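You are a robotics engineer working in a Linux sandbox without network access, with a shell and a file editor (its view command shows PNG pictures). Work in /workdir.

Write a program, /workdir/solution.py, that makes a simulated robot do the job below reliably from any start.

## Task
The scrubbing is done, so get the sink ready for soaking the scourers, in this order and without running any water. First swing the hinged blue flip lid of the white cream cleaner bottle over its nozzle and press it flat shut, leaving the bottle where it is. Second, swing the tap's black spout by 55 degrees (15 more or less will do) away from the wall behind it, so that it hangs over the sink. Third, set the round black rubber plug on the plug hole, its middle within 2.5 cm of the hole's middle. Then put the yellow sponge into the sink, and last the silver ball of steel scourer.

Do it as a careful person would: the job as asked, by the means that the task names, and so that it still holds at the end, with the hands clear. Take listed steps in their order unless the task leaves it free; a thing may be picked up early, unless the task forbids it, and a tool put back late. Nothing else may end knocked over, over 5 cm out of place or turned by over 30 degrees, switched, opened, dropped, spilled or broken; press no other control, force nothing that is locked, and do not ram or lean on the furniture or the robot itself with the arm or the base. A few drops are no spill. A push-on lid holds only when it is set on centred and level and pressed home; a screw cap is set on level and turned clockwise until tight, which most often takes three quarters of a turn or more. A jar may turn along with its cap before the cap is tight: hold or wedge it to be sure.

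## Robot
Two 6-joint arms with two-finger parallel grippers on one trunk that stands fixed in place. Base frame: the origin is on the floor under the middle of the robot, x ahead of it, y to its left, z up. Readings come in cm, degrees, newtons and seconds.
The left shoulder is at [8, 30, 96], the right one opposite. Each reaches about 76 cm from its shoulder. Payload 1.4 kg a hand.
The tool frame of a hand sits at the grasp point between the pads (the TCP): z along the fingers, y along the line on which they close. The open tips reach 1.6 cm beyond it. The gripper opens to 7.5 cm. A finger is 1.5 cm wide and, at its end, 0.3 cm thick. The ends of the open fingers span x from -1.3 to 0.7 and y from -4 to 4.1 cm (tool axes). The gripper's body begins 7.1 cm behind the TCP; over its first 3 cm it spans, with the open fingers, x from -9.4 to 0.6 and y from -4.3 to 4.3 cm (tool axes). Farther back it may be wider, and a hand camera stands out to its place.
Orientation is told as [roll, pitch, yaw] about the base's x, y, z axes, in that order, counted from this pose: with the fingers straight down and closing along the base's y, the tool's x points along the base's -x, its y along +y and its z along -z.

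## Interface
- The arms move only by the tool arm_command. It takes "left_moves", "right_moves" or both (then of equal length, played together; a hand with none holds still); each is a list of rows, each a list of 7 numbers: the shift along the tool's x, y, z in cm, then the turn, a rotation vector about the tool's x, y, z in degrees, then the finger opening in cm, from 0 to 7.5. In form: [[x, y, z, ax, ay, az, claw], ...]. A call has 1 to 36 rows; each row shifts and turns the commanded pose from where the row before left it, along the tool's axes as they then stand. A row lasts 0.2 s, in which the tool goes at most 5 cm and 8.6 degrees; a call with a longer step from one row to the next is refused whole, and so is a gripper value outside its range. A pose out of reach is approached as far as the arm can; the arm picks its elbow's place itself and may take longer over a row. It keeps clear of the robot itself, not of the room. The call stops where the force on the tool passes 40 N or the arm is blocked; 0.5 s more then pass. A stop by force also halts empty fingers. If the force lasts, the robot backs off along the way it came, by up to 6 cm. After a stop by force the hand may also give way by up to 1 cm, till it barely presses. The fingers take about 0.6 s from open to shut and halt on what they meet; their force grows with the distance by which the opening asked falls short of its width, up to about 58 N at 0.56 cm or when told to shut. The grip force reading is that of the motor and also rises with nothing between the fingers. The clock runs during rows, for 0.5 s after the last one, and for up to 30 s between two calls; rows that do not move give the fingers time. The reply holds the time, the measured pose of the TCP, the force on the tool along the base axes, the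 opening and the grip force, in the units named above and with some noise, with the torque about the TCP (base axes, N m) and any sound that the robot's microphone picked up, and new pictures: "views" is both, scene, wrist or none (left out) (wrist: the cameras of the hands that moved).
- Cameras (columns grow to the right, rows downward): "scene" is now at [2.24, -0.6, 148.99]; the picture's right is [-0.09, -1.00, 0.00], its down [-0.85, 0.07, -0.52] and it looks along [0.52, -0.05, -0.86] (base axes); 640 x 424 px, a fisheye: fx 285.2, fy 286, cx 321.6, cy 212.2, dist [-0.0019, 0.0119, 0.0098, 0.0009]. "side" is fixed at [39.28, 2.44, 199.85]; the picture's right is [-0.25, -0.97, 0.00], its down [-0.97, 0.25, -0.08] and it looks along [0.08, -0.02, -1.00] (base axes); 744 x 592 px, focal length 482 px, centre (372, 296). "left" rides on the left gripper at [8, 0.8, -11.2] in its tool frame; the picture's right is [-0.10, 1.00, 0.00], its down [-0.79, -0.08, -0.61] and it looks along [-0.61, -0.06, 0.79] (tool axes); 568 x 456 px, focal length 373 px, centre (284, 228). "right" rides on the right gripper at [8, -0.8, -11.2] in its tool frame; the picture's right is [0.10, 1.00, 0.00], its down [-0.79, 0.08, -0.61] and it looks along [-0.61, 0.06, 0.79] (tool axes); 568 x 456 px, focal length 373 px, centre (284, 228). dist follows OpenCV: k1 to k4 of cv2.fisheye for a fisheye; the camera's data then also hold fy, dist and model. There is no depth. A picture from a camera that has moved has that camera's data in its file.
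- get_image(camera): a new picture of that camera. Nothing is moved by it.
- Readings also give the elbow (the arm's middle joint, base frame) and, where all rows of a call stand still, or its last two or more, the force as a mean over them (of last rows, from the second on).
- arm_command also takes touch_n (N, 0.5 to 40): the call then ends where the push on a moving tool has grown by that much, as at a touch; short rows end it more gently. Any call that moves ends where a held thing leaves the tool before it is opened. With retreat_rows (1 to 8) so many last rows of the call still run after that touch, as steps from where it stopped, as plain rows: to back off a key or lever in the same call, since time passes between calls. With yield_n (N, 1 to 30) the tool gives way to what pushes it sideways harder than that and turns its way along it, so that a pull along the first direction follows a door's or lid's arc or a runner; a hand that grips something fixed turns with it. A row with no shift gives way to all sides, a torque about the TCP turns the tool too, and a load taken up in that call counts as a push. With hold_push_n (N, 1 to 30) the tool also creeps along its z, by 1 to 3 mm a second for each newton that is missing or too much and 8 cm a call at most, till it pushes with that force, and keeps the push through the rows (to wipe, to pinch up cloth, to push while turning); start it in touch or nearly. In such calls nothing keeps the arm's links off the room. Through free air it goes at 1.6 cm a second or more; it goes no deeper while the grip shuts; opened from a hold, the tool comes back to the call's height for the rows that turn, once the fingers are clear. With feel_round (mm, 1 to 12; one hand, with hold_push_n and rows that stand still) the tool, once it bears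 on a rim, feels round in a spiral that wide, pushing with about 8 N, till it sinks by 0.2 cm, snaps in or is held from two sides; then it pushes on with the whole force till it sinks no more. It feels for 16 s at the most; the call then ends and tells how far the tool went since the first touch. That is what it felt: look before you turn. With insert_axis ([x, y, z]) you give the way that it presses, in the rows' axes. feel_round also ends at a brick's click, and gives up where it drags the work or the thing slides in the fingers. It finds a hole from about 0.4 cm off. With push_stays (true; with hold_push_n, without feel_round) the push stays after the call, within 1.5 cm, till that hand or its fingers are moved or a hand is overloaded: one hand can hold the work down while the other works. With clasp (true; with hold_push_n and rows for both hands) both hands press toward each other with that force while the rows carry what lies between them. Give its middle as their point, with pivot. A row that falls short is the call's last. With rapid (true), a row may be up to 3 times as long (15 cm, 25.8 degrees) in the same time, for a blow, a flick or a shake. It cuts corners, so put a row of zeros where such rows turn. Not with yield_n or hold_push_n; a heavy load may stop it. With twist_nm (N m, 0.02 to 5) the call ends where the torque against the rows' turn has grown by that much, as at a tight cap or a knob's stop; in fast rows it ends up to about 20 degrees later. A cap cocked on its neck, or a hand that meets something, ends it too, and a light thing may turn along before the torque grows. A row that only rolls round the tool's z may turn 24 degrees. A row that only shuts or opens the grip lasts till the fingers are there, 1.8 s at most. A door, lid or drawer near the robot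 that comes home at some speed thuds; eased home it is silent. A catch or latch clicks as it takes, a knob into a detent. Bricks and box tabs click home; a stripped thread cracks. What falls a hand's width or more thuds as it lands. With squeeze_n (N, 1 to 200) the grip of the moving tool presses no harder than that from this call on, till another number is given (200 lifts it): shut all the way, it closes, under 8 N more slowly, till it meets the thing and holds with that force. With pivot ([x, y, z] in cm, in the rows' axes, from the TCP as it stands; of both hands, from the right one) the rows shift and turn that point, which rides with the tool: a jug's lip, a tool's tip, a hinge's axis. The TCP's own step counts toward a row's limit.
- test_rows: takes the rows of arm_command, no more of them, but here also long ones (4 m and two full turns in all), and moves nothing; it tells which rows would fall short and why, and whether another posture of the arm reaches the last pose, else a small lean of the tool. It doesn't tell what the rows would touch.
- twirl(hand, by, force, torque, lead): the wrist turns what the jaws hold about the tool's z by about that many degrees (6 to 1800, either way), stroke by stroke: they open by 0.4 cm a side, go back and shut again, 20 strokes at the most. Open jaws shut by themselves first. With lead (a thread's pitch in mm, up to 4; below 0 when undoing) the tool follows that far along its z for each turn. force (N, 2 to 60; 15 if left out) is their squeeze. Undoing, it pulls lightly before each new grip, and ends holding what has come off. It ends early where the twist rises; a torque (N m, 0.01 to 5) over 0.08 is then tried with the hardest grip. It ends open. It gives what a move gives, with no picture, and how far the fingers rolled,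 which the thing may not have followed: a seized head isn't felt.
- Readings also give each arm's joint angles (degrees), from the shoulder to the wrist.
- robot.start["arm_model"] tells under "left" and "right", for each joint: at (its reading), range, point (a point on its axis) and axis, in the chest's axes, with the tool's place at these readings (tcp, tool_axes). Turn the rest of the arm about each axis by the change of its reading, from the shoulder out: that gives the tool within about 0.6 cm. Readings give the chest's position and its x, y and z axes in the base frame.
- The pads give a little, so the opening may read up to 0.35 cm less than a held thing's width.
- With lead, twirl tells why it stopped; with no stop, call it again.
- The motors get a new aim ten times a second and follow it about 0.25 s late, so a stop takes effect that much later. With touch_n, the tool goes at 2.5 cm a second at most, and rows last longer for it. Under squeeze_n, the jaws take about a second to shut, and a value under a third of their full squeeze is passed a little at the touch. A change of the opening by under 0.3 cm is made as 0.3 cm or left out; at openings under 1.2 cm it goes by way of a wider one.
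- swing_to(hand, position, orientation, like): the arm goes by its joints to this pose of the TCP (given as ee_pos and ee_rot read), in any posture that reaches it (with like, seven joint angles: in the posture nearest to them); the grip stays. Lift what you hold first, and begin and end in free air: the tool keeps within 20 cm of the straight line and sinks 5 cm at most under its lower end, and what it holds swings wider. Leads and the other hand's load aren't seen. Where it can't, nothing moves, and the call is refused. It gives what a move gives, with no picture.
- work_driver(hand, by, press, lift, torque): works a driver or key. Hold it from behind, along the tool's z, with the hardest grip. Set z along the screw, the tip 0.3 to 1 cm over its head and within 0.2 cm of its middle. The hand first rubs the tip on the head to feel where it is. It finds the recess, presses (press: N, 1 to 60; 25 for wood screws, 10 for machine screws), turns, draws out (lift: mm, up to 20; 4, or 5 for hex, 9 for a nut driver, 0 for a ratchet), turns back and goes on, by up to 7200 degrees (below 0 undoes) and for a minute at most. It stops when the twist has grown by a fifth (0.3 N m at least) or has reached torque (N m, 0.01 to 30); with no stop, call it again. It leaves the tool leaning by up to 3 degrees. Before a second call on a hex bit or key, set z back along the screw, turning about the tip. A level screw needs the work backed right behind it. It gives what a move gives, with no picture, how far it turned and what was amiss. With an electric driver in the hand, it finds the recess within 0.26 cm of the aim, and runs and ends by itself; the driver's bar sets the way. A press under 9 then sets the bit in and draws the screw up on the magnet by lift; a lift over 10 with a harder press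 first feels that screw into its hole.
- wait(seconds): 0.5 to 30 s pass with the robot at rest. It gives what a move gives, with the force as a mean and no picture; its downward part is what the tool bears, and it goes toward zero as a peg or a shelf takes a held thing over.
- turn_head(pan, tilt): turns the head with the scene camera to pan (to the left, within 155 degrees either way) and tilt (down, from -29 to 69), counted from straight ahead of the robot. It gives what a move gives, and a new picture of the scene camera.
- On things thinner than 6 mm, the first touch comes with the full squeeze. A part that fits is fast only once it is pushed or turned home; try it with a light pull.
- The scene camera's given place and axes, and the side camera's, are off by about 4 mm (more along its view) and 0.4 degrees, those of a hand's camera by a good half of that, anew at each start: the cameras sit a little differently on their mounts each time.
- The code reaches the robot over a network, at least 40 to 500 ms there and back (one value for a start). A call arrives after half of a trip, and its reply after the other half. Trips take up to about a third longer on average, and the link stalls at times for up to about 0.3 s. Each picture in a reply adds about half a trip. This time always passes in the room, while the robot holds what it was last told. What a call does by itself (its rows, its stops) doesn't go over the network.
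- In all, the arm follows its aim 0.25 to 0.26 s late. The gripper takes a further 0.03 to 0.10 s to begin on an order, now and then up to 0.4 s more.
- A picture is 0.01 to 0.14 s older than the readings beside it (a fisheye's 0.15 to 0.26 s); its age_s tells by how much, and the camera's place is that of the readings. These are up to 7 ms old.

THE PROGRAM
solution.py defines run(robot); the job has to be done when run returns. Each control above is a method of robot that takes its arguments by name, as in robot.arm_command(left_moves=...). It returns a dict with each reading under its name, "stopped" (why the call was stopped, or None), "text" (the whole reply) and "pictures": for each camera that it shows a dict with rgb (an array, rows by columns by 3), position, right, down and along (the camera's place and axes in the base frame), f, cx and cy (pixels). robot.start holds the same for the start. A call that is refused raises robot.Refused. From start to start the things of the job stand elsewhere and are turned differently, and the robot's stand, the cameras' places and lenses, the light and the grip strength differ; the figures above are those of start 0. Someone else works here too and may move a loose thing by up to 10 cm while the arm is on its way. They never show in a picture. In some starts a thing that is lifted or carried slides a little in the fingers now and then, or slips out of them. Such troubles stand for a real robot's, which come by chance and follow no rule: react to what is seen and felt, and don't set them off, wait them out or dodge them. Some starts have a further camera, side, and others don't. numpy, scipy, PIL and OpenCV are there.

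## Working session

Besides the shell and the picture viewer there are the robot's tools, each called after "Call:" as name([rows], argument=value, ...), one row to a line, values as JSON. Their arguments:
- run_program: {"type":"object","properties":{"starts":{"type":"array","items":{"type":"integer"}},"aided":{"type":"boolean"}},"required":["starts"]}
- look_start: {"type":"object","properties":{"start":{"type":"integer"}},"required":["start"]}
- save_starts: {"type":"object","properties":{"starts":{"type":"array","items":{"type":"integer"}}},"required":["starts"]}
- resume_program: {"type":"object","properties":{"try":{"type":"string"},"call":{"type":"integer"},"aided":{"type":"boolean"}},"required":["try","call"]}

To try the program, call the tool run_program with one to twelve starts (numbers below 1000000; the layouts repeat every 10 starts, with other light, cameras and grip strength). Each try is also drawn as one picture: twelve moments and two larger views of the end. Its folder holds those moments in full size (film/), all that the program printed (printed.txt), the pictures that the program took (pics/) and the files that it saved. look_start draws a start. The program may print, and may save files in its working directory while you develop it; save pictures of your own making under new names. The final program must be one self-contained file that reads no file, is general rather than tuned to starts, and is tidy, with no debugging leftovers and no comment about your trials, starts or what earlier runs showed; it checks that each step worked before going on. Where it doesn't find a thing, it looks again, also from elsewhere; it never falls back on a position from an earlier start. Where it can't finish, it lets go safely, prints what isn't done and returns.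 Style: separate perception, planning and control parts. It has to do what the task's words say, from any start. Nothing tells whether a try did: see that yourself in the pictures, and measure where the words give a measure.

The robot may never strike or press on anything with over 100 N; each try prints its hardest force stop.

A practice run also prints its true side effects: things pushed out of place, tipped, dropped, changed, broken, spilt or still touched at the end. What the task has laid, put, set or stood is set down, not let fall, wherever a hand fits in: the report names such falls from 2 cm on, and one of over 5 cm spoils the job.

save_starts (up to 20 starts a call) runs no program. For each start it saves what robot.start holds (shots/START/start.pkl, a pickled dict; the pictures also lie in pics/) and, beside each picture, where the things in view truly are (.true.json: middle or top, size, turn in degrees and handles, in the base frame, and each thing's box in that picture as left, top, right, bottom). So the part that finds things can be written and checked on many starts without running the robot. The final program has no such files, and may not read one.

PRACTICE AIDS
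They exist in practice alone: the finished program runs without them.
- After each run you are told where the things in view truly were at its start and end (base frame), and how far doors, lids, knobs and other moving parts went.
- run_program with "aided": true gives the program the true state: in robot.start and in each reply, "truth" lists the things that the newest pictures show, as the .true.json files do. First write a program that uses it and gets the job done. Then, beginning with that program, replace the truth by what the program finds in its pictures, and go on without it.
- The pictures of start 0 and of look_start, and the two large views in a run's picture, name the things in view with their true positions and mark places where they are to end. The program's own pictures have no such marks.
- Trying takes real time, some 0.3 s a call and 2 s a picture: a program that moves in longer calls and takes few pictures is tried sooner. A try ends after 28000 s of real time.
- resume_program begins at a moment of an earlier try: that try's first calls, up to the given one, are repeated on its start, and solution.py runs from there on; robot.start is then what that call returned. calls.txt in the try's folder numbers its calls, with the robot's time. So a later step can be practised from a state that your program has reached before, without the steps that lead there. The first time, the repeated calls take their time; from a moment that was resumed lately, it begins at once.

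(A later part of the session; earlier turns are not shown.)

Call:
run_program(starts=[162,171,172,173,174,175,176,177,178,180])

```text
start 162: the program ran to its end; ended at 259 s after 112 calls; force stops 0; side effects: none; picture: runs/029_start162/film.png
truly, at the start (base frame, cm): cream cleaner flip lid middle [49.8, 21.5, 108.2], turned to 120.0 degrees (shut 0.0, open 150.0); tap spout middle [82.8, -17.4, 110.6], turned to 55.0 degrees (shut -100.0, open 60.0); sink plug middle [44.0, 1.4, 87.5], turned -80.0 degrees; plug hole top [61.5, -23.7, 71.8], turned -90.0 degrees; sponge middle [63.3, 8.6, 88.0]; sink top [63.8, -23.8, 72.4], turned -90.0 degrees; steel scourer middle [42.5, 9.5, 87.7]; oven knob middle [33.7, 37.5, 79.0], turned to 0.0 degrees (shut 0.0, open 240.0); cream cleaner middle [46.5, 21.5, 96.3], turned -90.0 degrees; pan support middle [50.5, 44.9, 86.2], turned -90.0 degrees; back right ring knob middle [33.7, 61.5, 79.0], turned to 0.0 degrees (shut 0.0, open 160.0); sponge cloth middle [63.1, 7.6, 86.5], its own corners [[57.5, 16.7, 86.2], [56.9, -1.2, 86.2], [57.7, -1.0, 86.6], [58.3, 16.8, 86.6]], 53% lying open; front right ring knob middle [33.7, 69.0, 79.0], turned to 0.0 degrees (shut 0.0, open 160.0); right sink cupboard door middle [37.3, -29.8, 46.4], turned to 0.0 degrees (shut 0.0, open 88.0)
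truly, at the end (base frame, cm): cream cleaner flip lid middle [46.5, 21.5, 107.0], turned to -0.0 degrees (shut 0.0, open 150.0); tap spout middle [74.3, -11.4, 110.6], turned to 0.2 degrees (shut -100.0, open 60.0); sink plug middle [61.4, -23.7, 73.3], turned -91.0 degrees; plug hole top [61.5, -23.7, 71.8], turned -90.0 degrees; sponge middle [71.4, -15.3, 73.8]; sink top [63.8, -23.8, 72.4], turned -90.0 degrees; steel scourer middle [69.0, -31.6, 74.1]; cream cleaner middle [46.5, 21.5, 96.3], turned -90.0 degrees; small burner cap middle [50.5, 44.9, 86.4], turned -90.0 degrees; pan support middle [50.5, 44.9, 86.2], turned -90.0 degrees; oven knob middle [33.7, 37.5, 79.0], turned to 0.0 degrees (shut 0.0, open 240.0); back right ring knob middle [33.7, 61.5, 79.0], turned to 0.0 degrees (shut 0.0, open 160.0); front right ring knob middle [33.7, 69.0, 79.0], turned to 0.0 degrees (shut 0.0, open 160.0); pan support middle [50.5, 75.9, 86.2], turned -90.0 degrees
truly, parts that move: cream cleaner flip lid turns from 0 (shut) to 150 (open) degrees: 120 at the start, -0 to 120 on the way, -0 at the end; tap spout turns from -100 (shut) to 60 (open) degrees: 55 at the start, 0.1 to 55 on the way, 0.2 at the end; oven knob turns from 0 (shut) to 240 (open) degrees: 0 at the start, 0 to 0 on the way, 0 at the end; back right ring knob turns from 0 (shut) to 160 (open) degrees: 0 at the start, 0 to 0 on the way, 0 at the end; front right ring knob turns from 0 (shut) to 160 (open) degrees: 0 at the start, 0 to 0 on the way, 0 at the end; right sink cupboard door turns from 0 (shut) to 88 (open) degrees: 0 at the start, 0 to 0 on the way, 0 at the end; tap heat knob turns from 0 (shut) to 95 (open) degrees: -0 at the start, -0 to -0 on the way, -0 at the end; hand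 soap pump slides from 0 (shut) to 11 (open) mm: -0 at the start, -0 to -0 on the way, -0 at the end
[254] All done.

start 171: the program ran to its end; ended at 275 s after 111 calls; force stops 0; side effects: none; picture: runs/029_start171/film.png
truly, at the start (base frame, cm): cream cleaner flip lid middle [45.1, 25.9, 108.2], turned to 120.0 degrees (shut 0.0, open 150.0); tap spout middle [77.8, -12.4, 110.6], turned to 55.0 degrees (shut -100.0, open 60.0); sink plug middle [46.9, 17.3, 87.5], turned -20.0 degrees; plug hole top [56.5, -18.7, 71.8], turned -90.0 degrees; sponge middle [58.3, 13.6, 88.0]; sink top [58.8, -18.8, 72.4], turned -90.0 degrees; steel scourer middle [37.5, 14.5, 87.7]; small burner cap middle [45.5, 49.9, 86.4], turned -90.0 degrees; pan support middle [45.5, 49.9, 86.2], turned -90.0 degrees; oven knob middle [28.7, 42.5, 79.0], turned to 0.0 degrees (shut 0.0, open 240.0); cream cleaner middle [41.9, 26.9, 96.3], turned -107.0 degrees; pan support middle [71.0, 49.9, 86.2], turned -90.0 degrees; belly pot middle [71.0, 49.9, 92.7], turned -138.0 degrees; sponge cloth middle [58.1, 12.6, 86.5], its own corners [[52.5, 21.7, 86.2], [51.9, 3.8, 86.2], [52.7, 4.0, 86.6], [53.3, 21.8, 86.6]], 53% lying open; pot lid middle [71.0, 49.9, 99.5], turned -90.0 degrees; front right ring knob middle [28.7, 74.0, 79.0], turned to 0.0 degrees (shut 0.0, open 160.0)
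truly, at the end (base frame, cm): cream cleaner flip lid middle [41.9, 26.9, 107.0], turned to -0.0 degrees (shut 0.0, open 150.0); tap spout middle [69.3, -6.4, 110.6], turned to 0.1 degrees (shut -100.0, open 60.0); sink plug middle [56.4, -18.7, 73.3], turned -26.0 degrees; plug hole top [56.5, -18.7, 71.8], turned -90.0 degrees; sponge middle [66.5, -9.1, 74.0]; sink top [58.8, -18.8, 72.4], turned -90.0 degrees; steel scourer middle [61.5, -26.2, 74.1]; cream cleaner middle [41.9, 26.9, 96.3], turned -107.0 degrees; small burner cap middle [45.5, 49.9, 86.4], turned -90.0 degrees; pan support middle [45.5, 49.9, 86.2], turned -90.0 degrees; oven knob middle [28.7, 42.5, 79.0], turned to 0.0 degrees (shut 0.0, open 240.0); back right ring knob middle [28.7, 66.5, 79.0], turned to 0.0 degrees (shut 0.0, open 160.0); pot lid middle [71.0, 49.9, 99.5], turned -90.0 degrees; belly pot middle [71.0, 49.9, 92.7], turned -138.0 degrees; front right ring knob middle [28.7, 74.0, 79.0], turned to 0.0 degrees (shut 0.0, open 160.0); sponge cloth middle [58.3, 12.9, 86.6], its own corners [[53.3, 22.3, 86.2], [51.6, 4.5, 86.2], [52.4, 4.6, 86.6], [54.1, 22.4, 86.6]], 52% lying open
truly, parts that move: cream cleaner flip lid turns from 0 (shut) to 150 (open) degrees: 120 at the start, -0 to 120 on the way, -0 at the end; tap spout turns from -100 (shut) to 60 (open) degrees: 55 at the start, 0 to 55 on the way, 0.1 at the end; oven knob turns from 0 (shut) to 240 (open) degrees: 0 at the start, 0 to 0 on the way, 0 at the end; front right ring knob turns from 0 (shut) to 160 (open) degrees: 0 at the start, 0 to 0 on the way, 0 at the end; hand soap pump slides from 0 (shut) to 11 (open) mm: -0 at the start, -0 to -0 on the way, -0 at the end; right sink cupboard door turns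 from 0 (shut) to 88 (open) degrees: 0 at the start, 0 to 0 on the way, 0 at the end; back right ring knob turns from 0 (shut) to 160 (open) degrees: 0 at the start, 0 to 0 on the way, 0 at the end; tap heat knob turns from 0 (shut) to 95 (open) degrees: -0 at the start, -0 to -0 on the way, -0 at the end
[270] All done.

start 172: the program ran to its end; ended at 254 s after 112 calls; force stops 0; side effects: none; picture: runs/029_start172/film.png
truly, at the start (base frame, cm): cream cleaner flip lid middle [49.8, 21.5, 108.2], turned to 120.0 degrees (shut 0.0, open 150.0); tap spout middle [82.8, -17.4, 110.6], turned to 55.0 degrees (shut -100.0, open 60.0); sink plug middle [44.0, 1.4, 87.5], turned -80.0 degrees; plug hole top [61.5, -23.7, 71.8], turned -90.0 degrees; sponge middle [63.3, 8.6, 88.0]; sink top [63.8, -23.8, 72.4], turned -90.0 degrees; steel scourer middle [42.5, 9.5, 87.7]; oven knob middle [33.7, 37.5, 79.0], turned to 0.0 degrees (shut 0.0, open 240.0); cream cleaner middle [46.5, 21.5, 96.3], turned -90.0 degrees; pan support middle [50.5, 44.9, 86.2], turned -90.0 degrees; back right ring knob middle [33.7, 61.5, 79.0], turned to 0.0 degrees (shut 0.0, open 160.0); sponge cloth middle [63.1, 7.6, 86.5], its own corners [[57.5, 16.7, 86.2], [56.9, -1.2, 86.2], [57.7, -1.0, 86.6], [58.3, 16.8, 86.6]], 53% lying open; front right ring knob middle [33.7, 69.0, 79.0], turned to 0.0 degrees (shut 0.0, open 160.0); right sink cupboard door middle [37.3, -29.8, 46.4], turned to 0.0 degrees (shut 0.0, open 88.0)
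truly, at the end (base frame, cm): cream cleaner flip lid middle [46.5, 21.5, 107.0], turned to -0.0 degrees (shut 0.0, open 150.0); tap spout middle [74.4, -11.6, 110.6], turned to 1.1 degrees (shut -100.0, open 60.0); sink plug middle [61.3, -23.7, 73.3], turned -82.0 degrees; plug hole top [61.5, -23.7, 71.8], turned -90.0 degrees; sponge middle [71.8, -15.3, 73.9]; sink top [63.8, -23.8, 72.4], turned -90.0 degrees; steel scourer middle [68.8, -31.9, 74.1]; cream cleaner middle [46.5, 21.5, 96.3], turned -90.0 degrees; small burner cap middle [50.5, 44.9, 86.4], turned -90.0 degrees; pan support middle [50.5, 44.9, 86.2], turned -90.0 degrees; oven knob middle [33.7, 37.5, 79.0], turned to 0.0 degrees (shut 0.0, open 240.0); back right ring knob middle [33.7, 61.5, 79.0], turned to 0.0 degrees (shut 0.0, open 160.0); front right ring knob middle [33.7, 69.0, 79.0], turned to 0.0 degrees (shut 0.0, open 160.0); pan support middle [50.5, 75.9, 86.2], turned -90.0 degrees
truly, parts that move: cream cleaner flip lid turns from 0 (shut) to 150 (open) degrees: 120 at the start, -0 to 120 on the way, -0 at the end; tap spout turns from -100 (shut) to 60 (open) degrees: 55 at the start, 1.1 to 55 on the way, 1.1 at the end; oven knob turns from 0 (shut) to 240 (open) degrees: 0 at the start, 0 to 0 on the way, 0 at the end; back right ring knob turns from 0 (shut) to 160 (open) degrees: 0 at the start, 0 to 0 on the way, 0 at the end; front right ring knob turns from 0 (shut) to 160 (open) degrees: 0 at the start, 0 to 0 on the way, 0 at the end; right sink cupboard door turns from 0 (shut) to 88 (open) degrees: 0 at the start, 0 to 0 on the way, 0 at the end; tap heat knob turns from 0 (shut) to 95 (open) degrees: -0 at the start, -0 to -0 on the way, -0 at the end; tap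 lever turns from 0 (shut) to 30 (open) degrees: 0 at the start, 0 to 0 on the way, 0 at the end
[250] All done.

start 173: the program ran to its end; ended at 292 s after 111 calls; force stops 0; side effects: none; picture: runs/029_start173/film.png
truly, at the start (base frame, cm): cream cleaner flip lid middle [49.8, 16.5, 108.2], turned to 120.0 degrees (shut 0.0, open 150.0); tap spout middle [82.8, -22.4, 110.6], turned to 55.0 degrees (shut -100.0, open 60.0); sink plug middle [47.3, -2.0, 87.5], turned 106.0 degrees; plug hole top [61.5, -28.8, 71.8], turned -90.0 degrees; sponge middle [63.3, 3.6, 88.0]; sink top [63.8, -28.8, 72.4], turned -90.0 degrees; steel scourer middle [42.5, 4.5, 87.7]; oven knob middle [33.7, 32.5, 79.0], turned to 0.0 degrees (shut 0.0, open 240.0); small burner cap middle [50.5, 39.9, 86.4], turned -90.0 degrees; pan support middle [50.5, 39.9, 86.2], turned -90.0 degrees; cream cleaner middle [46.5, 16.5, 96.3], turned -90.0 degrees; sponge cloth middle [63.1, 2.6, 86.5], its own corners [[57.5, 11.7, 86.2], [56.9, -6.2, 86.2], [57.7, -6.0, 86.6], [58.3, 11.8, 86.6]], 53% lying open; pan support middle [76.0, 39.9, 86.2], turned -90.0 degrees; belly pot middle [76.0, 39.9, 92.7], turned -138.0 degrees; pot lid middle [76.0, 39.9, 99.5], turned -90.0 degrees; right sink cupboard door middle [37.3, -34.8, 46.4], turned to 0.0 degrees (shut 0.0, open 88.0)
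truly, at the end (base frame, cm): cream cleaner flip lid middle [46.5, 16.5, 107.0], turned to -0.0 degrees (shut 0.0, open 150.0); tap spout middle [74.3, -16.4, 110.6], turned to 0.3 degrees (shut -100.0, open 60.0); sink plug middle [61.6, -28.9, 73.3], turned 109.0 degrees; plug hole top [61.5, -28.8, 71.8], turned -90.0 degrees; sponge middle [72.4, -19.2, 74.1]; sink top [63.8, -28.8, 72.4], turned -90.0 degrees; steel scourer middle [64.9, -36.4, 74.1]; small burner cap middle [50.5, 39.9, 86.4], turned -90.0 degrees; pan support middle [50.5, 39.9, 86.2], turned -90.0 degrees; oven knob middle [33.7, 32.5, 79.0], turned to 0.0 degrees (shut 0.0, open 240.0); cream cleaner middle [46.5, 16.5, 96.3], turned -90.0 degrees; back right ring knob middle [33.7, 56.5, 79.0], turned to 0.0 degrees (shut 0.0, open 160.0); front right ring knob middle [33.7, 64.0, 79.0], turned to 0.0 degrees (shut 0.0, open 160.0); large burner cap middle [50.5, 70.9, 86.4], turned -90.0 degrees; pan support middle [50.5, 70.9, 86.2], turned -90.0 degrees; front left ring knob middle [33.7, 71.5, 79.0], turned to 0.0 degrees (shut 0.0, open 160.0)
truly, parts that move: cream cleaner flip lid turns from 0 (shut) to 150 (open) degrees: 120 at the start, -0 to 120 on the way, -0 at the end; tap spout turns from -100 (shut) to 60 (open) degrees: 55 at the start, 0.3 to 55 on the way, 0.3 at the end; oven knob turns from 0 (shut) to 240 (open) degrees: 0 at the start, 0 to 0 on the way, 0 at the end; right sink cupboard door turns from 0 (shut) to 88 (open) degrees: 0 at the start, 0 to 0 on the way, 0 at the end; tap lever turns from 0 (shut) to 30 (open) degrees: 0 at the start, 0 to 0 on the way, 0 at the end; tap heat knob turns from 0 (shut) to 95 (open) degrees: -0 at the start, -0 to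 -0 on the way, -0 at the end; back right ring knob turns from 0 (shut) to 160 (open) degrees: 0 at the start, 0 to 0 on the way, 0 at the end; front right ring knob turns from 0 (shut) to 160 (open) degrees: 0 at the start, 0 to 0 on the way, 0 at the end
[286] All done.

start 174: the program ran to its end; ended at 263 s after 111 calls; force stops 0; side effects: none; picture: runs/029_start174/film.png
truly, at the start (base frame, cm): cream cleaner flip lid middle [44.8, 21.5, 108.2], turned to 120.0 degrees (shut 0.0, open 150.0); tap spout middle [77.8, -17.4, 110.6], turned to 55.0 degrees (shut -100.0, open 60.0); sink plug middle [48.1, 9.7, 87.5], turned 92.0 degrees; plug hole top [56.5, -23.7, 71.8], turned -90.0 degrees; sponge middle [58.3, 8.6, 88.0]; sink top [58.8, -23.8, 72.4], turned -90.0 degrees; steel scourer middle [37.5, 9.5, 87.7]; cream cleaner middle [41.5, 21.5, 96.3], turned -90.0 degrees; pan support middle [45.5, 44.9, 86.2], turned -90.0 degrees; oven knob middle [28.7, 37.5, 79.0], turned to 0.0 degrees (shut 0.0, open 240.0); sponge cloth middle [58.1, 7.6, 86.5], its own corners [[52.5, 16.7, 86.2], [51.9, -1.2, 86.2], [52.7, -1.0, 86.6], [53.3, 16.8, 86.6]], 53% lying open; pan support middle [71.0, 44.9, 86.2], turned -90.0 degrees; belly pot middle [71.0, 44.9, 92.7], turned -138.0 degrees; pot lid middle [71.0, 44.9, 99.5], turned -90.0 degrees; back right ring knob middle [28.7, 61.5, 79.0], turned to 0.0 degrees (shut 0.0, open 160.0); cutlery holder middle [84.1, 10.4, 92.7], turned -93.0 degrees
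truly, at the end (base frame, cm): cream cleaner flip lid middle [41.5, 21.5, 107.0], turned to -0.0 degrees (shut 0.0, open 150.0); tap spout middle [69.4, -11.6, 110.6], turned to 1.4 degrees (shut -100.0, open 60.0); sink plug middle [56.3, -23.8, 73.3], turned 102.0 degrees; plug hole top [56.5, -23.7, 71.8], turned -90.0 degrees; sponge middle [66.5, -15.5, 73.8]; sink top [58.8, -23.8, 72.4], turned -90.0 degrees; steel scourer middle [62.5, -32.0, 74.1]; small burner cap middle [45.5, 44.9, 86.4], turned -90.0 degrees; pan support middle [45.5, 44.9, 86.2], turned -90.0 degrees; cream cleaner middle [41.5, 21.5, 96.3], turned -90.0 degrees; oven knob middle [28.7, 37.5, 79.0], turned to 0.0 degrees (shut 0.0, open 240.0); front right ring knob middle [28.7, 69.0, 79.0], turned to 0.0 degrees (shut 0.0, open 160.0); pot lid middle [71.0, 44.9, 99.5], turned -90.0 degrees; pan support middle [45.5, 75.9, 86.2], turned -90.0 degrees; belly pot middle [71.0, 44.9, 92.7], turned -138.0 degrees; pan support middle [71.0, 44.9, 86.2], turned -90.0 degrees
truly, parts that move: cream cleaner flip lid turns from 0 (shut) to 150 (open) degrees: 120 at the start, -0 to 120 on the way, -0 at the end; tap spout turns from -100 (shut) to 60 (open) degrees: 55 at the start, 1.4 to 55 on the way, 1.4 at the end; oven knob turns from 0 (shut) to 240 (open) degrees: 0 at the start, 0 to 0 on the way, 0 at the end; back right ring knob turns from 0 (shut) to 160 (open) degrees: 0 at the start, 0 to 0 on the way, 0 at the end; front right ring knob turns from 0 (shut) to 160 (open) degrees: 0 at the start, 0 to 0 on the way, 0 at the end; tap lever turns from 0 (shut) to 30 (open) degrees: 0 at the start, 0 to 0 on the way, 0 at the end; tap heat knob turns from 0 (shut) to 95 (open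) degrees: -0 at the start, -0 to -0 on the way, -0 at the end; hand soap pump slides from 0 (shut) to 11 (open) mm: -0 at the start, -0 to -0 on the way, -0 at the end
[259] All done.

start 175: the program ran to its end; ended at 279 s after 111 calls; force stops 0; side effects: none; picture: runs/029_start175/film.png
truly, at the start (base frame, cm): cream cleaner flip lid middle [49.8, 16.5, 108.2], turned to 120.0 degrees (shut 0.0, open 150.0); tap spout middle [82.8, -22.4, 110.6], turned to 55.0 degrees (shut -100.0, open 60.0); sink plug middle [52.0, 0.7, 87.5], turned -143.0 degrees; plug hole top [61.5, -28.8, 71.8], turned -90.0 degrees; sponge middle [63.3, 3.6, 88.0]; sink top [63.8, -28.8, 72.4], turned -90.0 degrees; steel scourer middle [42.5, 4.5, 87.7]; oven knob middle [33.7, 32.5, 79.0], turned to 0.0 degrees (shut 0.0, open 240.0); pan support middle [50.5, 39.9, 86.2], turned -90.0 degrees; cream cleaner middle [46.5, 16.5, 96.3], turned -90.0 degrees; sponge cloth middle [63.1, 2.6, 86.5], its own corners [[57.5, 11.7, 86.2], [56.9, -6.2, 86.2], [57.7, -6.0, 86.6], [58.3, 11.8, 86.6]], 53% lying open; pan support middle [76.0, 39.9, 86.2], turned -90.0 degrees; belly pot middle [76.0, 39.9, 92.7], turned -138.0 degrees; pot lid middle [76.0, 39.9, 99.5], turned -90.0 degrees; right sink cupboard door middle [37.3, -34.8, 46.4], turned to 0.0 degrees (shut 0.0, open 88.0); tap lever middle [79.9, -15.3, 96.1], turned to 0.0 degrees (shut 0.0, open 30.0)
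truly, at the end (base frame, cm): cream cleaner flip lid middle [46.5, 16.5, 107.0], turned to -0.0 degrees (shut 0.0, open 150.0); tap spout middle [74.6, -17.0, 110.6], turned to 3.3 degrees (shut -100.0, open 60.0); sink plug middle [61.5, -28.9, 73.3], turned -133.0 degrees; plug hole top [61.5, -28.8, 71.8], turned -90.0 degrees; sponge middle [70.9, -20.9, 73.7]; sink top [63.8, -28.8, 72.4], turned -90.0 degrees; steel scourer middle [68.5, -37.6, 74.1]; small burner cap middle [50.5, 39.9, 86.4], turned -90.0 degrees; pan support middle [50.5, 39.9, 86.2], turned -90.0 degrees; oven knob middle [33.7, 32.5, 79.0], turned to 0.0 degrees (shut 0.0, open 240.0); cream cleaner middle [46.5, 16.5, 96.3], turned -90.0 degrees; back right ring knob middle [33.7, 56.5, 79.0], turned to 0.0 degrees (shut 0.0, open 160.0); front right ring knob middle [33.7, 64.0, 79.0], turned to 0.0 degrees (shut 0.0, open 160.0); large burner cap middle [50.5, 70.9, 86.4], turned -90.0 degrees; pan support middle [50.5, 70.9, 86.2], turned -90.0 degrees; front left ring knob middle [33.7, 71.5, 79.0], turned to 0.0 degrees (shut 0.0, open 160.0)
truly, parts that move: cream cleaner flip lid turns from 0 (shut) to 150 (open) degrees: 120 at the start, -0 to 120 on the way, -0 at the end; tap spout turns from -100 (shut) to 60 (open) degrees: 55 at the start, 3.3 to 55 on the way, 3.3 at the end; oven knob turns from 0 (shut) to 240 (open) degrees: 0 at the start, 0 to 0 on the way, 0 at the end; right sink cupboard door turns from 0 (shut) to 88 (open) degrees: 0 at the start, 0 to 0 on the way, 0 at the end; tap lever turns from 0 (shut) to 30 (open) degrees: 0 at the start, 0 to 0 on the way, 0 at the end; tap heat knob turns from 0 (shut) to 95 (open) degrees: -0 at the start, -0 to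 -0 on the way, -0 at the end; back right ring knob turns from 0 (shut) to 160 (open) degrees: 0 at the start, 0 to 0 on the way, 0 at the end; front right ring knob turns from 0 (shut) to 160 (open) degrees: 0 at the start, 0 to 0 on the way, 0 at the end
[273] All done.

start 176: the program ran to its end; ended at 283 s after 112 calls; force stops 0; side effects: none; picture: runs/029_start176/film.png
truly, at the start (base frame, cm): cream cleaner flip lid middle [44.8, 26.5, 108.2], turned to 120.0 degrees (shut 0.0, open 150.0); tap spout middle [77.8, -12.4, 110.6], turned to 55.0 degrees (shut -100.0, open 60.0); sink plug middle [47.2, 17.8, 87.5], turned -99.0 degrees; plug hole top [56.5, -18.7, 71.8], turned -90.0 degrees; sponge middle [58.3, 13.6, 88.0]; sink top [58.8, -18.8, 72.4], turned -90.0 degrees; steel scourer middle [37.5, 14.5, 87.7]; small burner cap middle [45.5, 49.9, 86.4], turned -90.0 degrees; pan support middle [45.5, 49.9, 86.2], turned -90.0 degrees; oven knob middle [28.7, 42.5, 79.0], turned to 0.0 degrees (shut 0.0, open 240.0); cream cleaner middle [41.5, 26.5, 96.3], turned -90.0 degrees; pan support middle [71.0, 49.9, 86.2], turned -90.0 degrees; belly pot middle [71.0, 49.9, 92.7], turned -138.0 degrees; sponge cloth middle [58.1, 12.6, 86.5], its own corners [[52.5, 21.7, 86.2], [51.9, 3.8, 86.2], [52.7, 4.0, 86.6], [53.3, 21.8, 86.6]], 53% lying open; pot lid middle [71.0, 49.9, 99.5], turned -90.0 degrees; hand soap bottle middle [79.9, -32.6, 92.1], turned -90.0 degrees
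truly, at the end (base frame, cm): cream cleaner flip lid middle [41.5, 26.5, 107.0], turned to -0.0 degrees (shut 0.0, open 150.0); tap spout middle [69.4, -6.6, 110.6], turned to 1.4 degrees (shut -100.0, open 60.0); sink plug middle [56.3, -18.8, 73.3], turned -120.0 degrees; plug hole top [56.5, -18.7, 71.8], turned -90.0 degrees; sponge middle [66.1, -10.0, 73.9]; sink top [58.8, -18.8, 72.4], turned -90.0 degrees; steel scourer middle [61.8, -26.8, 74.1]; cream cleaner middle [41.5, 26.5, 96.3], turned -90.0 degrees; small burner cap middle [45.5, 49.9, 86.4], turned -90.0 degrees; pan support middle [45.5, 49.9, 86.2], turned -90.0 degrees; oven knob middle [28.7, 42.5, 79.0], turned to 0.0 degrees (shut 0.0, open 240.0); back right ring knob middle [28.7, 66.5, 79.0], turned to 0.0 degrees (shut 0.0, open 160.0); pot lid middle [71.0, 49.9, 99.5], turned -90.0 degrees; belly pot middle [71.0, 49.9, 92.7], turned -138.0 degrees; front right ring knob middle [28.7, 74.0, 79.0], turned to 0.0 degrees (shut 0.0, open 160.0); sponge cloth middle [58.3, 12.9, 86.6], its own corners [[53.3, 22.3, 86.2], [51.6, 4.5, 86.2], [52.4, 4.6, 86.6], [54.1, 22.4, 86.6]], 52% lying open
truly, parts that move: cream cleaner flip lid turns from 0 (shut) to 150 (open) degrees: 120 at the start, -0 to 120 on the way, -0 at the end; tap spout turns from -100 (shut) to 60 (open) degrees: 55 at the start, 1.4 to 55 on the way, 1.4 at the end; oven knob turns from 0 (shut) to 240 (open) degrees: 0 at the start, 0 to 0 on the way, 0 at the end; hand soap pump slides from 0 (shut) to 11 (open) mm: -0 at the start, -0 to -0 on the way, -0 at the end; right sink cupboard door turns from 0 (shut) to 88 (open) degrees: 0 at the start, 0 to 0 on the way, 0 at the end; back right ring knob turns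 from 0 (shut) to 160 (open) degrees: 0 at the start, 0 to 0 on the way, 0 at the end; front right ring knob turns from 0 (shut) to 160 (open) degrees: 0 at the start, 0 to 0 on the way, 0 at the end; tap heat knob turns from 0 (shut) to 95 (open) degrees: -0 at the start, -0 to -0 on the way, -0 at the end
[277] All done.

start 177: the program ran to its end; ended at 257 s after 111 calls; force stops 0; side effects: none; picture: runs/029_start177/film.png
truly, at the start (base frame, cm): cream cleaner flip lid middle [44.8, 21.5, 108.2], turned to 120.0 degrees (shut 0.0, open 150.0); tap spout middle [77.8, -17.4, 110.6], turned to 55.0 degrees (shut -100.0, open 60.0); sink plug middle [39.7, 1.8, 87.5], turned 8.0 degrees; plug hole top [56.5, -23.7, 71.8], turned -90.0 degrees; sponge middle [58.3, 8.6, 88.0]; sink top [58.8, -23.8, 72.4], turned -90.0 degrees; steel scourer middle [37.5, 9.5, 87.7]; cream cleaner middle [41.5, 21.5, 96.3], turned -90.0 degrees; pan support middle [45.5, 44.9, 86.2], turned -90.0 degrees; sponge cloth middle [58.1, 7.6, 86.5], its own corners [[52.5, 16.7, 86.2], [51.9, -1.2, 86.2], [52.7, -1.0, 86.6], [53.3, 16.8, 86.6]], 53% lying open; oven knob middle [28.7, 37.5, 79.0], turned to 0.0 degrees (shut 0.0, open 240.0); pan support middle [71.0, 44.9, 86.2], turned -90.0 degrees; belly pot middle [71.0, 44.9, 92.7], turned -138.0 degrees; pot lid middle [71.0, 44.9, 99.5], turned -90.0 degrees; back right ring knob middle [28.7, 61.5, 79.0], turned to 0.0 degrees (shut 0.0, open 160.0); cutlery holder middle [84.1, 10.4, 92.7], turned -93.0 degrees
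truly, at the end (base frame, cm): cream cleaner flip lid middle [41.5, 21.5, 107.0], turned to -0.0 degrees (shut 0.0, open 150.0); tap spout middle [69.4, -11.5, 110.6], turned to 0.7 degrees (shut -100.0, open 60.0); sink plug middle [56.5, -23.6, 73.3], turned -13.0 degrees; plug hole top [56.5, -23.7, 71.8], turned -90.0 degrees; sponge middle [67.6, -14.6, 74.0]; sink top [58.8, -23.8, 72.4], turned -90.0 degrees; steel scourer middle [63.4, -31.8, 74.1]; small burner cap middle [45.5, 44.9, 86.4], turned -90.0 degrees; pan support middle [45.5, 44.9, 86.2], turned -90.0 degrees; cream cleaner middle [41.5, 21.5, 96.3], turned -90.0 degrees; oven knob middle [28.7, 37.5, 79.0], turned to 0.0 degrees (shut 0.0, open 240.0); front right ring knob middle [28.7, 69.0, 79.0], turned to 0.0 degrees (shut 0.0, open 160.0); pot lid middle [71.0, 44.9, 99.5], turned -90.0 degrees; pan support middle [45.5, 75.9, 86.2], turned -90.0 degrees; belly pot middle [71.0, 44.9, 92.7], turned -138.0 degrees
truly, parts that move: cream cleaner flip lid turns from 0 (shut) to 150 (open) degrees: 120 at the start, -0 to 120 on the way, -0 at the end; tap spout turns from -100 (shut) to 60 (open) degrees: 55 at the start, 0.7 to 55 on the way, 0.7 at the end; oven knob turns from 0 (shut) to 240 (open) degrees: 0 at the start, 0 to 0 on the way, 0 at the end; back right ring knob turns from 0 (shut) to 160 (open) degrees: 0 at the start, 0 to 0 on the way, 0 at the end; front right ring knob turns from 0 (shut) to 160 (open) degrees: 0 at the start, 0 to 0 on the way, 0 at the end; tap lever turns from 0 (shut) to 30 (open) degrees: 0 at the start, 0 to 0 on the way, 0 at the end; tap heat knob turns from 0 (shut) to 95 (open) degrees: -0 at the start, -0 to -0 on the way, -0 at the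 end; hand soap pump slides from 0 (shut) to 11 (open) mm: -0 at the start, -0 to -0 on the way, -0 at the end
[253] All done.

start 178: the program ran to its end; ended at 305 s after 111 calls; force stops 0; side effects: none; picture: runs/029_start178/film.png
truly, at the start (base frame, cm): cream cleaner flip lid middle [49.8, 16.5, 108.2], turned to 120.0 degrees (shut 0.0, open 150.0); tap spout middle [82.8, -22.4, 110.6], turned to 55.0 degrees (shut -100.0, open 60.0); sink plug middle [50.9, 0.4, 87.5], turned -23.0 degrees; plug hole top [61.5, -28.8, 71.8], turned -90.0 degrees; sponge middle [63.3, 3.6, 88.0]; sink top [63.8, -28.8, 72.4], turned -90.0 degrees; steel scourer middle [42.5, 4.5, 87.7]; oven knob middle [33.7, 32.5, 79.0], turned to 0.0 degrees (shut 0.0, open 240.0); cream cleaner middle [46.5, 16.5, 96.3], turned -90.0 degrees; small burner cap middle [50.5, 39.9, 86.4], turned -90.0 degrees; pan support middle [50.5, 39.9, 86.2], turned -90.0 degrees; back right ring knob middle [33.7, 56.5, 79.0], turned to 0.0 degrees (shut 0.0, open 160.0); front right ring knob middle [33.7, 64.0, 79.0], turned to 0.0 degrees (shut 0.0, open 160.0); sponge cloth middle [63.1, 2.6, 86.5], its own corners [[57.5, 11.7, 86.2], [56.9, -6.2, 86.2], [57.7, -6.0, 86.6], [58.3, 11.8, 86.6]], 53% lying open; right sink cupboard door middle [37.3, -34.8, 46.4], turned to 0.0 degrees (shut 0.0, open 88.0); tap lever middle [79.9, -15.3, 96.1], turned to 0.0 degrees (shut 0.0, open 30.0)
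truly, at the end (base frame, cm): cream cleaner flip lid middle [46.5, 16.5, 107.0], turned to -0.0 degrees (shut 0.0, open 150.0); tap spout middle [74.6, -17.0, 110.6], turned to 3.7 degrees (shut -100.0, open 60.0); sink plug middle [60.3, -29.3, 73.9], turned 25.0 degrees; plug hole top [61.5, -28.8, 71.8], turned -90.0 degrees; sponge middle [70.8, -22.2, 73.5]; sink top [63.8, -28.8, 72.4], turned -90.0 degrees; steel scourer middle [68.5, -37.2, 74.1]; small burner cap middle [50.5, 39.9, 86.4], turned -90.0 degrees; pan support middle [50.5, 39.9, 86.2], turned -90.0 degrees; oven knob middle [33.7, 32.5, 79.0], turned to 0.0 degrees (shut 0.0, open 240.0); cream cleaner middle [46.5, 16.5, 96.3], turned -90.0 degrees; back right ring knob middle [33.7, 56.5, 79.0], turned to 0.0 degrees (shut 0.0, open 160.0); front right ring knob middle [33.7, 64.0, 79.0], turned to 0.0 degrees (shut 0.0, open 160.0); large burner cap middle [50.5, 70.9, 86.4], turned -90.0 degrees; pan support middle [50.5, 70.9, 86.2], turned -90.0 degrees; front left ring knob middle [33.7, 71.5, 79.0], turned to 0.0 degrees (shut 0.0, open 160.0)
truly, parts that move: cream cleaner flip lid turns from 0 (shut) to 150 (open) degrees: 120 at the start, -0 to 120 on the way, -0 at the end; tap spout turns from -100 (shut) to 60 (open) degrees: 55 at the start, 3.7 to 55 on the way, 3.7 at the end; oven knob turns from 0 (shut) to 240 (open) degrees: 0 at the start, 0 to 0 on the way, 0 at the end; back right ring knob turns from 0 (shut) to 160 (open) degrees: 0 at the start, 0 to 0 on the way, 0 at the end; front right ring knob turns from 0 (shut) to 160 (open) degrees: 0 at the start, 0 to 0 on the way, 0 at the end; right sink cupboard door turns from 0 (shut) to 88 (open) degrees: 0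 at the start, 0 to 0 on the way, 0 at the end; tap lever turns from 0 (shut) to 30 (open) degrees: 0 at the start, 0 to 0 on the way, 0 at the end; front left ring knob turns from 0 (shut) to 160 (open) degrees: 0 at the start, 0 to 0 on the way, 0 at the end
[297] All done.

start 180: the program ran to its end; ended at 262 s after 113 calls; force stops 0; side effects: none; picture: runs/029_start180/film.png
truly, at the start (base frame, cm): cream cleaner flip lid middle [44.8, 21.5, 108.2], turned to 120.0 degrees (shut 0.0, open 150.0); tap spout middle [77.8, -17.4, 110.6], turned to 55.0 degrees (shut -100.0, open 60.0); sink plug middle [40.7, 0.8, 87.5], turned -100.0 degrees; plug hole top [56.5, -23.7, 71.8], turned -90.0 degrees; sponge middle [58.3, 8.6, 88.0]; sink top [58.8, -23.8, 72.4], turned -90.0 degrees; steel scourer middle [37.5, 9.5, 87.7]; oven knob middle [28.7, 37.5, 79.0], turned to 0.0 degrees (shut 0.0, open 240.0); small burner cap middle [45.5, 44.9, 86.4], turned -90.0 degrees; pan support middle [45.5, 44.9, 86.2], turned -90.0 degrees; back right ring knob middle [28.7, 61.5, 79.0], turned to 0.0 degrees (shut 0.0, open 160.0); cream cleaner middle [41.5, 21.5, 96.3], turned -90.0 degrees; front right ring knob middle [28.7, 69.0, 79.0], turned to 0.0 degrees (shut 0.0, open 160.0); front left ring knob middle [28.7, 76.5, 79.0], turned to 0.0 degrees (shut 0.0, open 160.0); large burner cap middle [45.5, 75.9, 86.4], turned -90.0 degrees; hand soap bottle middle [79.9, -37.6, 92.1], turned -90.0 degrees
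truly, at the end (base frame, cm): cream cleaner flip lid middle [41.5, 21.5, 107.0], turned to -0.0 degrees (shut 0.0, open 150.0); tap spout middle [69.4, -11.5, 110.6], turned to 0.8 degrees (shut -100.0, open 60.0); sink plug middle [56.3, -23.8, 73.5], turned -95.0 degrees; plug hole top [56.5, -23.7, 71.8], turned -90.0 degrees; sponge middle [66.1, -14.7, 73.9]; sink top [58.8, -23.8, 72.4], turned -90.0 degrees; steel scourer middle [61.5, -31.7, 74.1]; small burner cap middle [45.5, 44.9, 86.4], turned -90.0 degrees; pan support middle [45.5, 44.9, 86.2], turned -90.0 degrees; cream cleaner middle [41.5, 21.5, 96.3], turned -90.0 degrees; oven knob middle [28.7, 37.5, 79.0], turned to 0.0 degrees (shut 0.0, open 240.0); front right ring knob middle [28.7, 69.0, 79.0], turned to 0.0 degrees (shut 0.0, open 160.0); pot lid middle [71.0, 44.9, 99.5], turned -90.0 degrees; belly pot middle [71.0, 44.9, 92.7], turned -138.0 degrees; pan support middle [45.5, 75.9, 86.2], turned -90.0 degrees; pan support middle [71.0, 44.9, 86.2], turned -90.0 degrees
truly, parts that move: cream cleaner flip lid turns from 0 (shut) to 150 (open) degrees: 120 at the start, -0 to 120 on the way, -0 at the end; tap spout turns from -100 (shut) to 60 (open) degrees: 55 at the start, 0.8 to 55 on the way, 0.8 at the end; oven knob turns from 0 (shut) to 240 (open) degrees: 0 at the start, 0 to 0 on the way, 0 at the end; back right ring knob turns from 0 (shut) to 160 (open) degrees: 0 at the start, 0 to 0 on the way, 0 at the end; front right ring knob turns from 0 (shut) to 160 (open) degrees: 0 at the start, 0 to 0 on the way, 0 at the end; front left ring knob turns from 0 (shut) to 160 (open) degrees: 0 at the start, 0 to 0 on the way, 0 at the end; tap lever turns from 0 (shut) to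 30 (open) degrees: 0 at the start, 0 to 0 on the way, 0 at the end; tap heat knob turns from 0 (shut) to 95 (open) degrees: -0 at the start, -0 to -0 on the way, -0 at the end
[257] All done.
```

```bash
cd /workdir && ./build.sh final && python dev/lint.py; grep -n "pickle\|_log\|open(\|truth\|imwrite" solution.py; wc -l solution.py; cat build.sh; diff -r src src_v3 && echo same
```

```text
unused def run
1719 lines
1719 solution.py
#!/bin/bash
cd /workdir
if [ "$1" = final ]; then cat src/*.py > solution.py; else cat src/*.py dev/hooks.py "$@" > solution.py; fi
python -m pyflakes solution.py 2>/dev/null; python -c "import ast;ast.parse(open('solution.py').read())"
same
```

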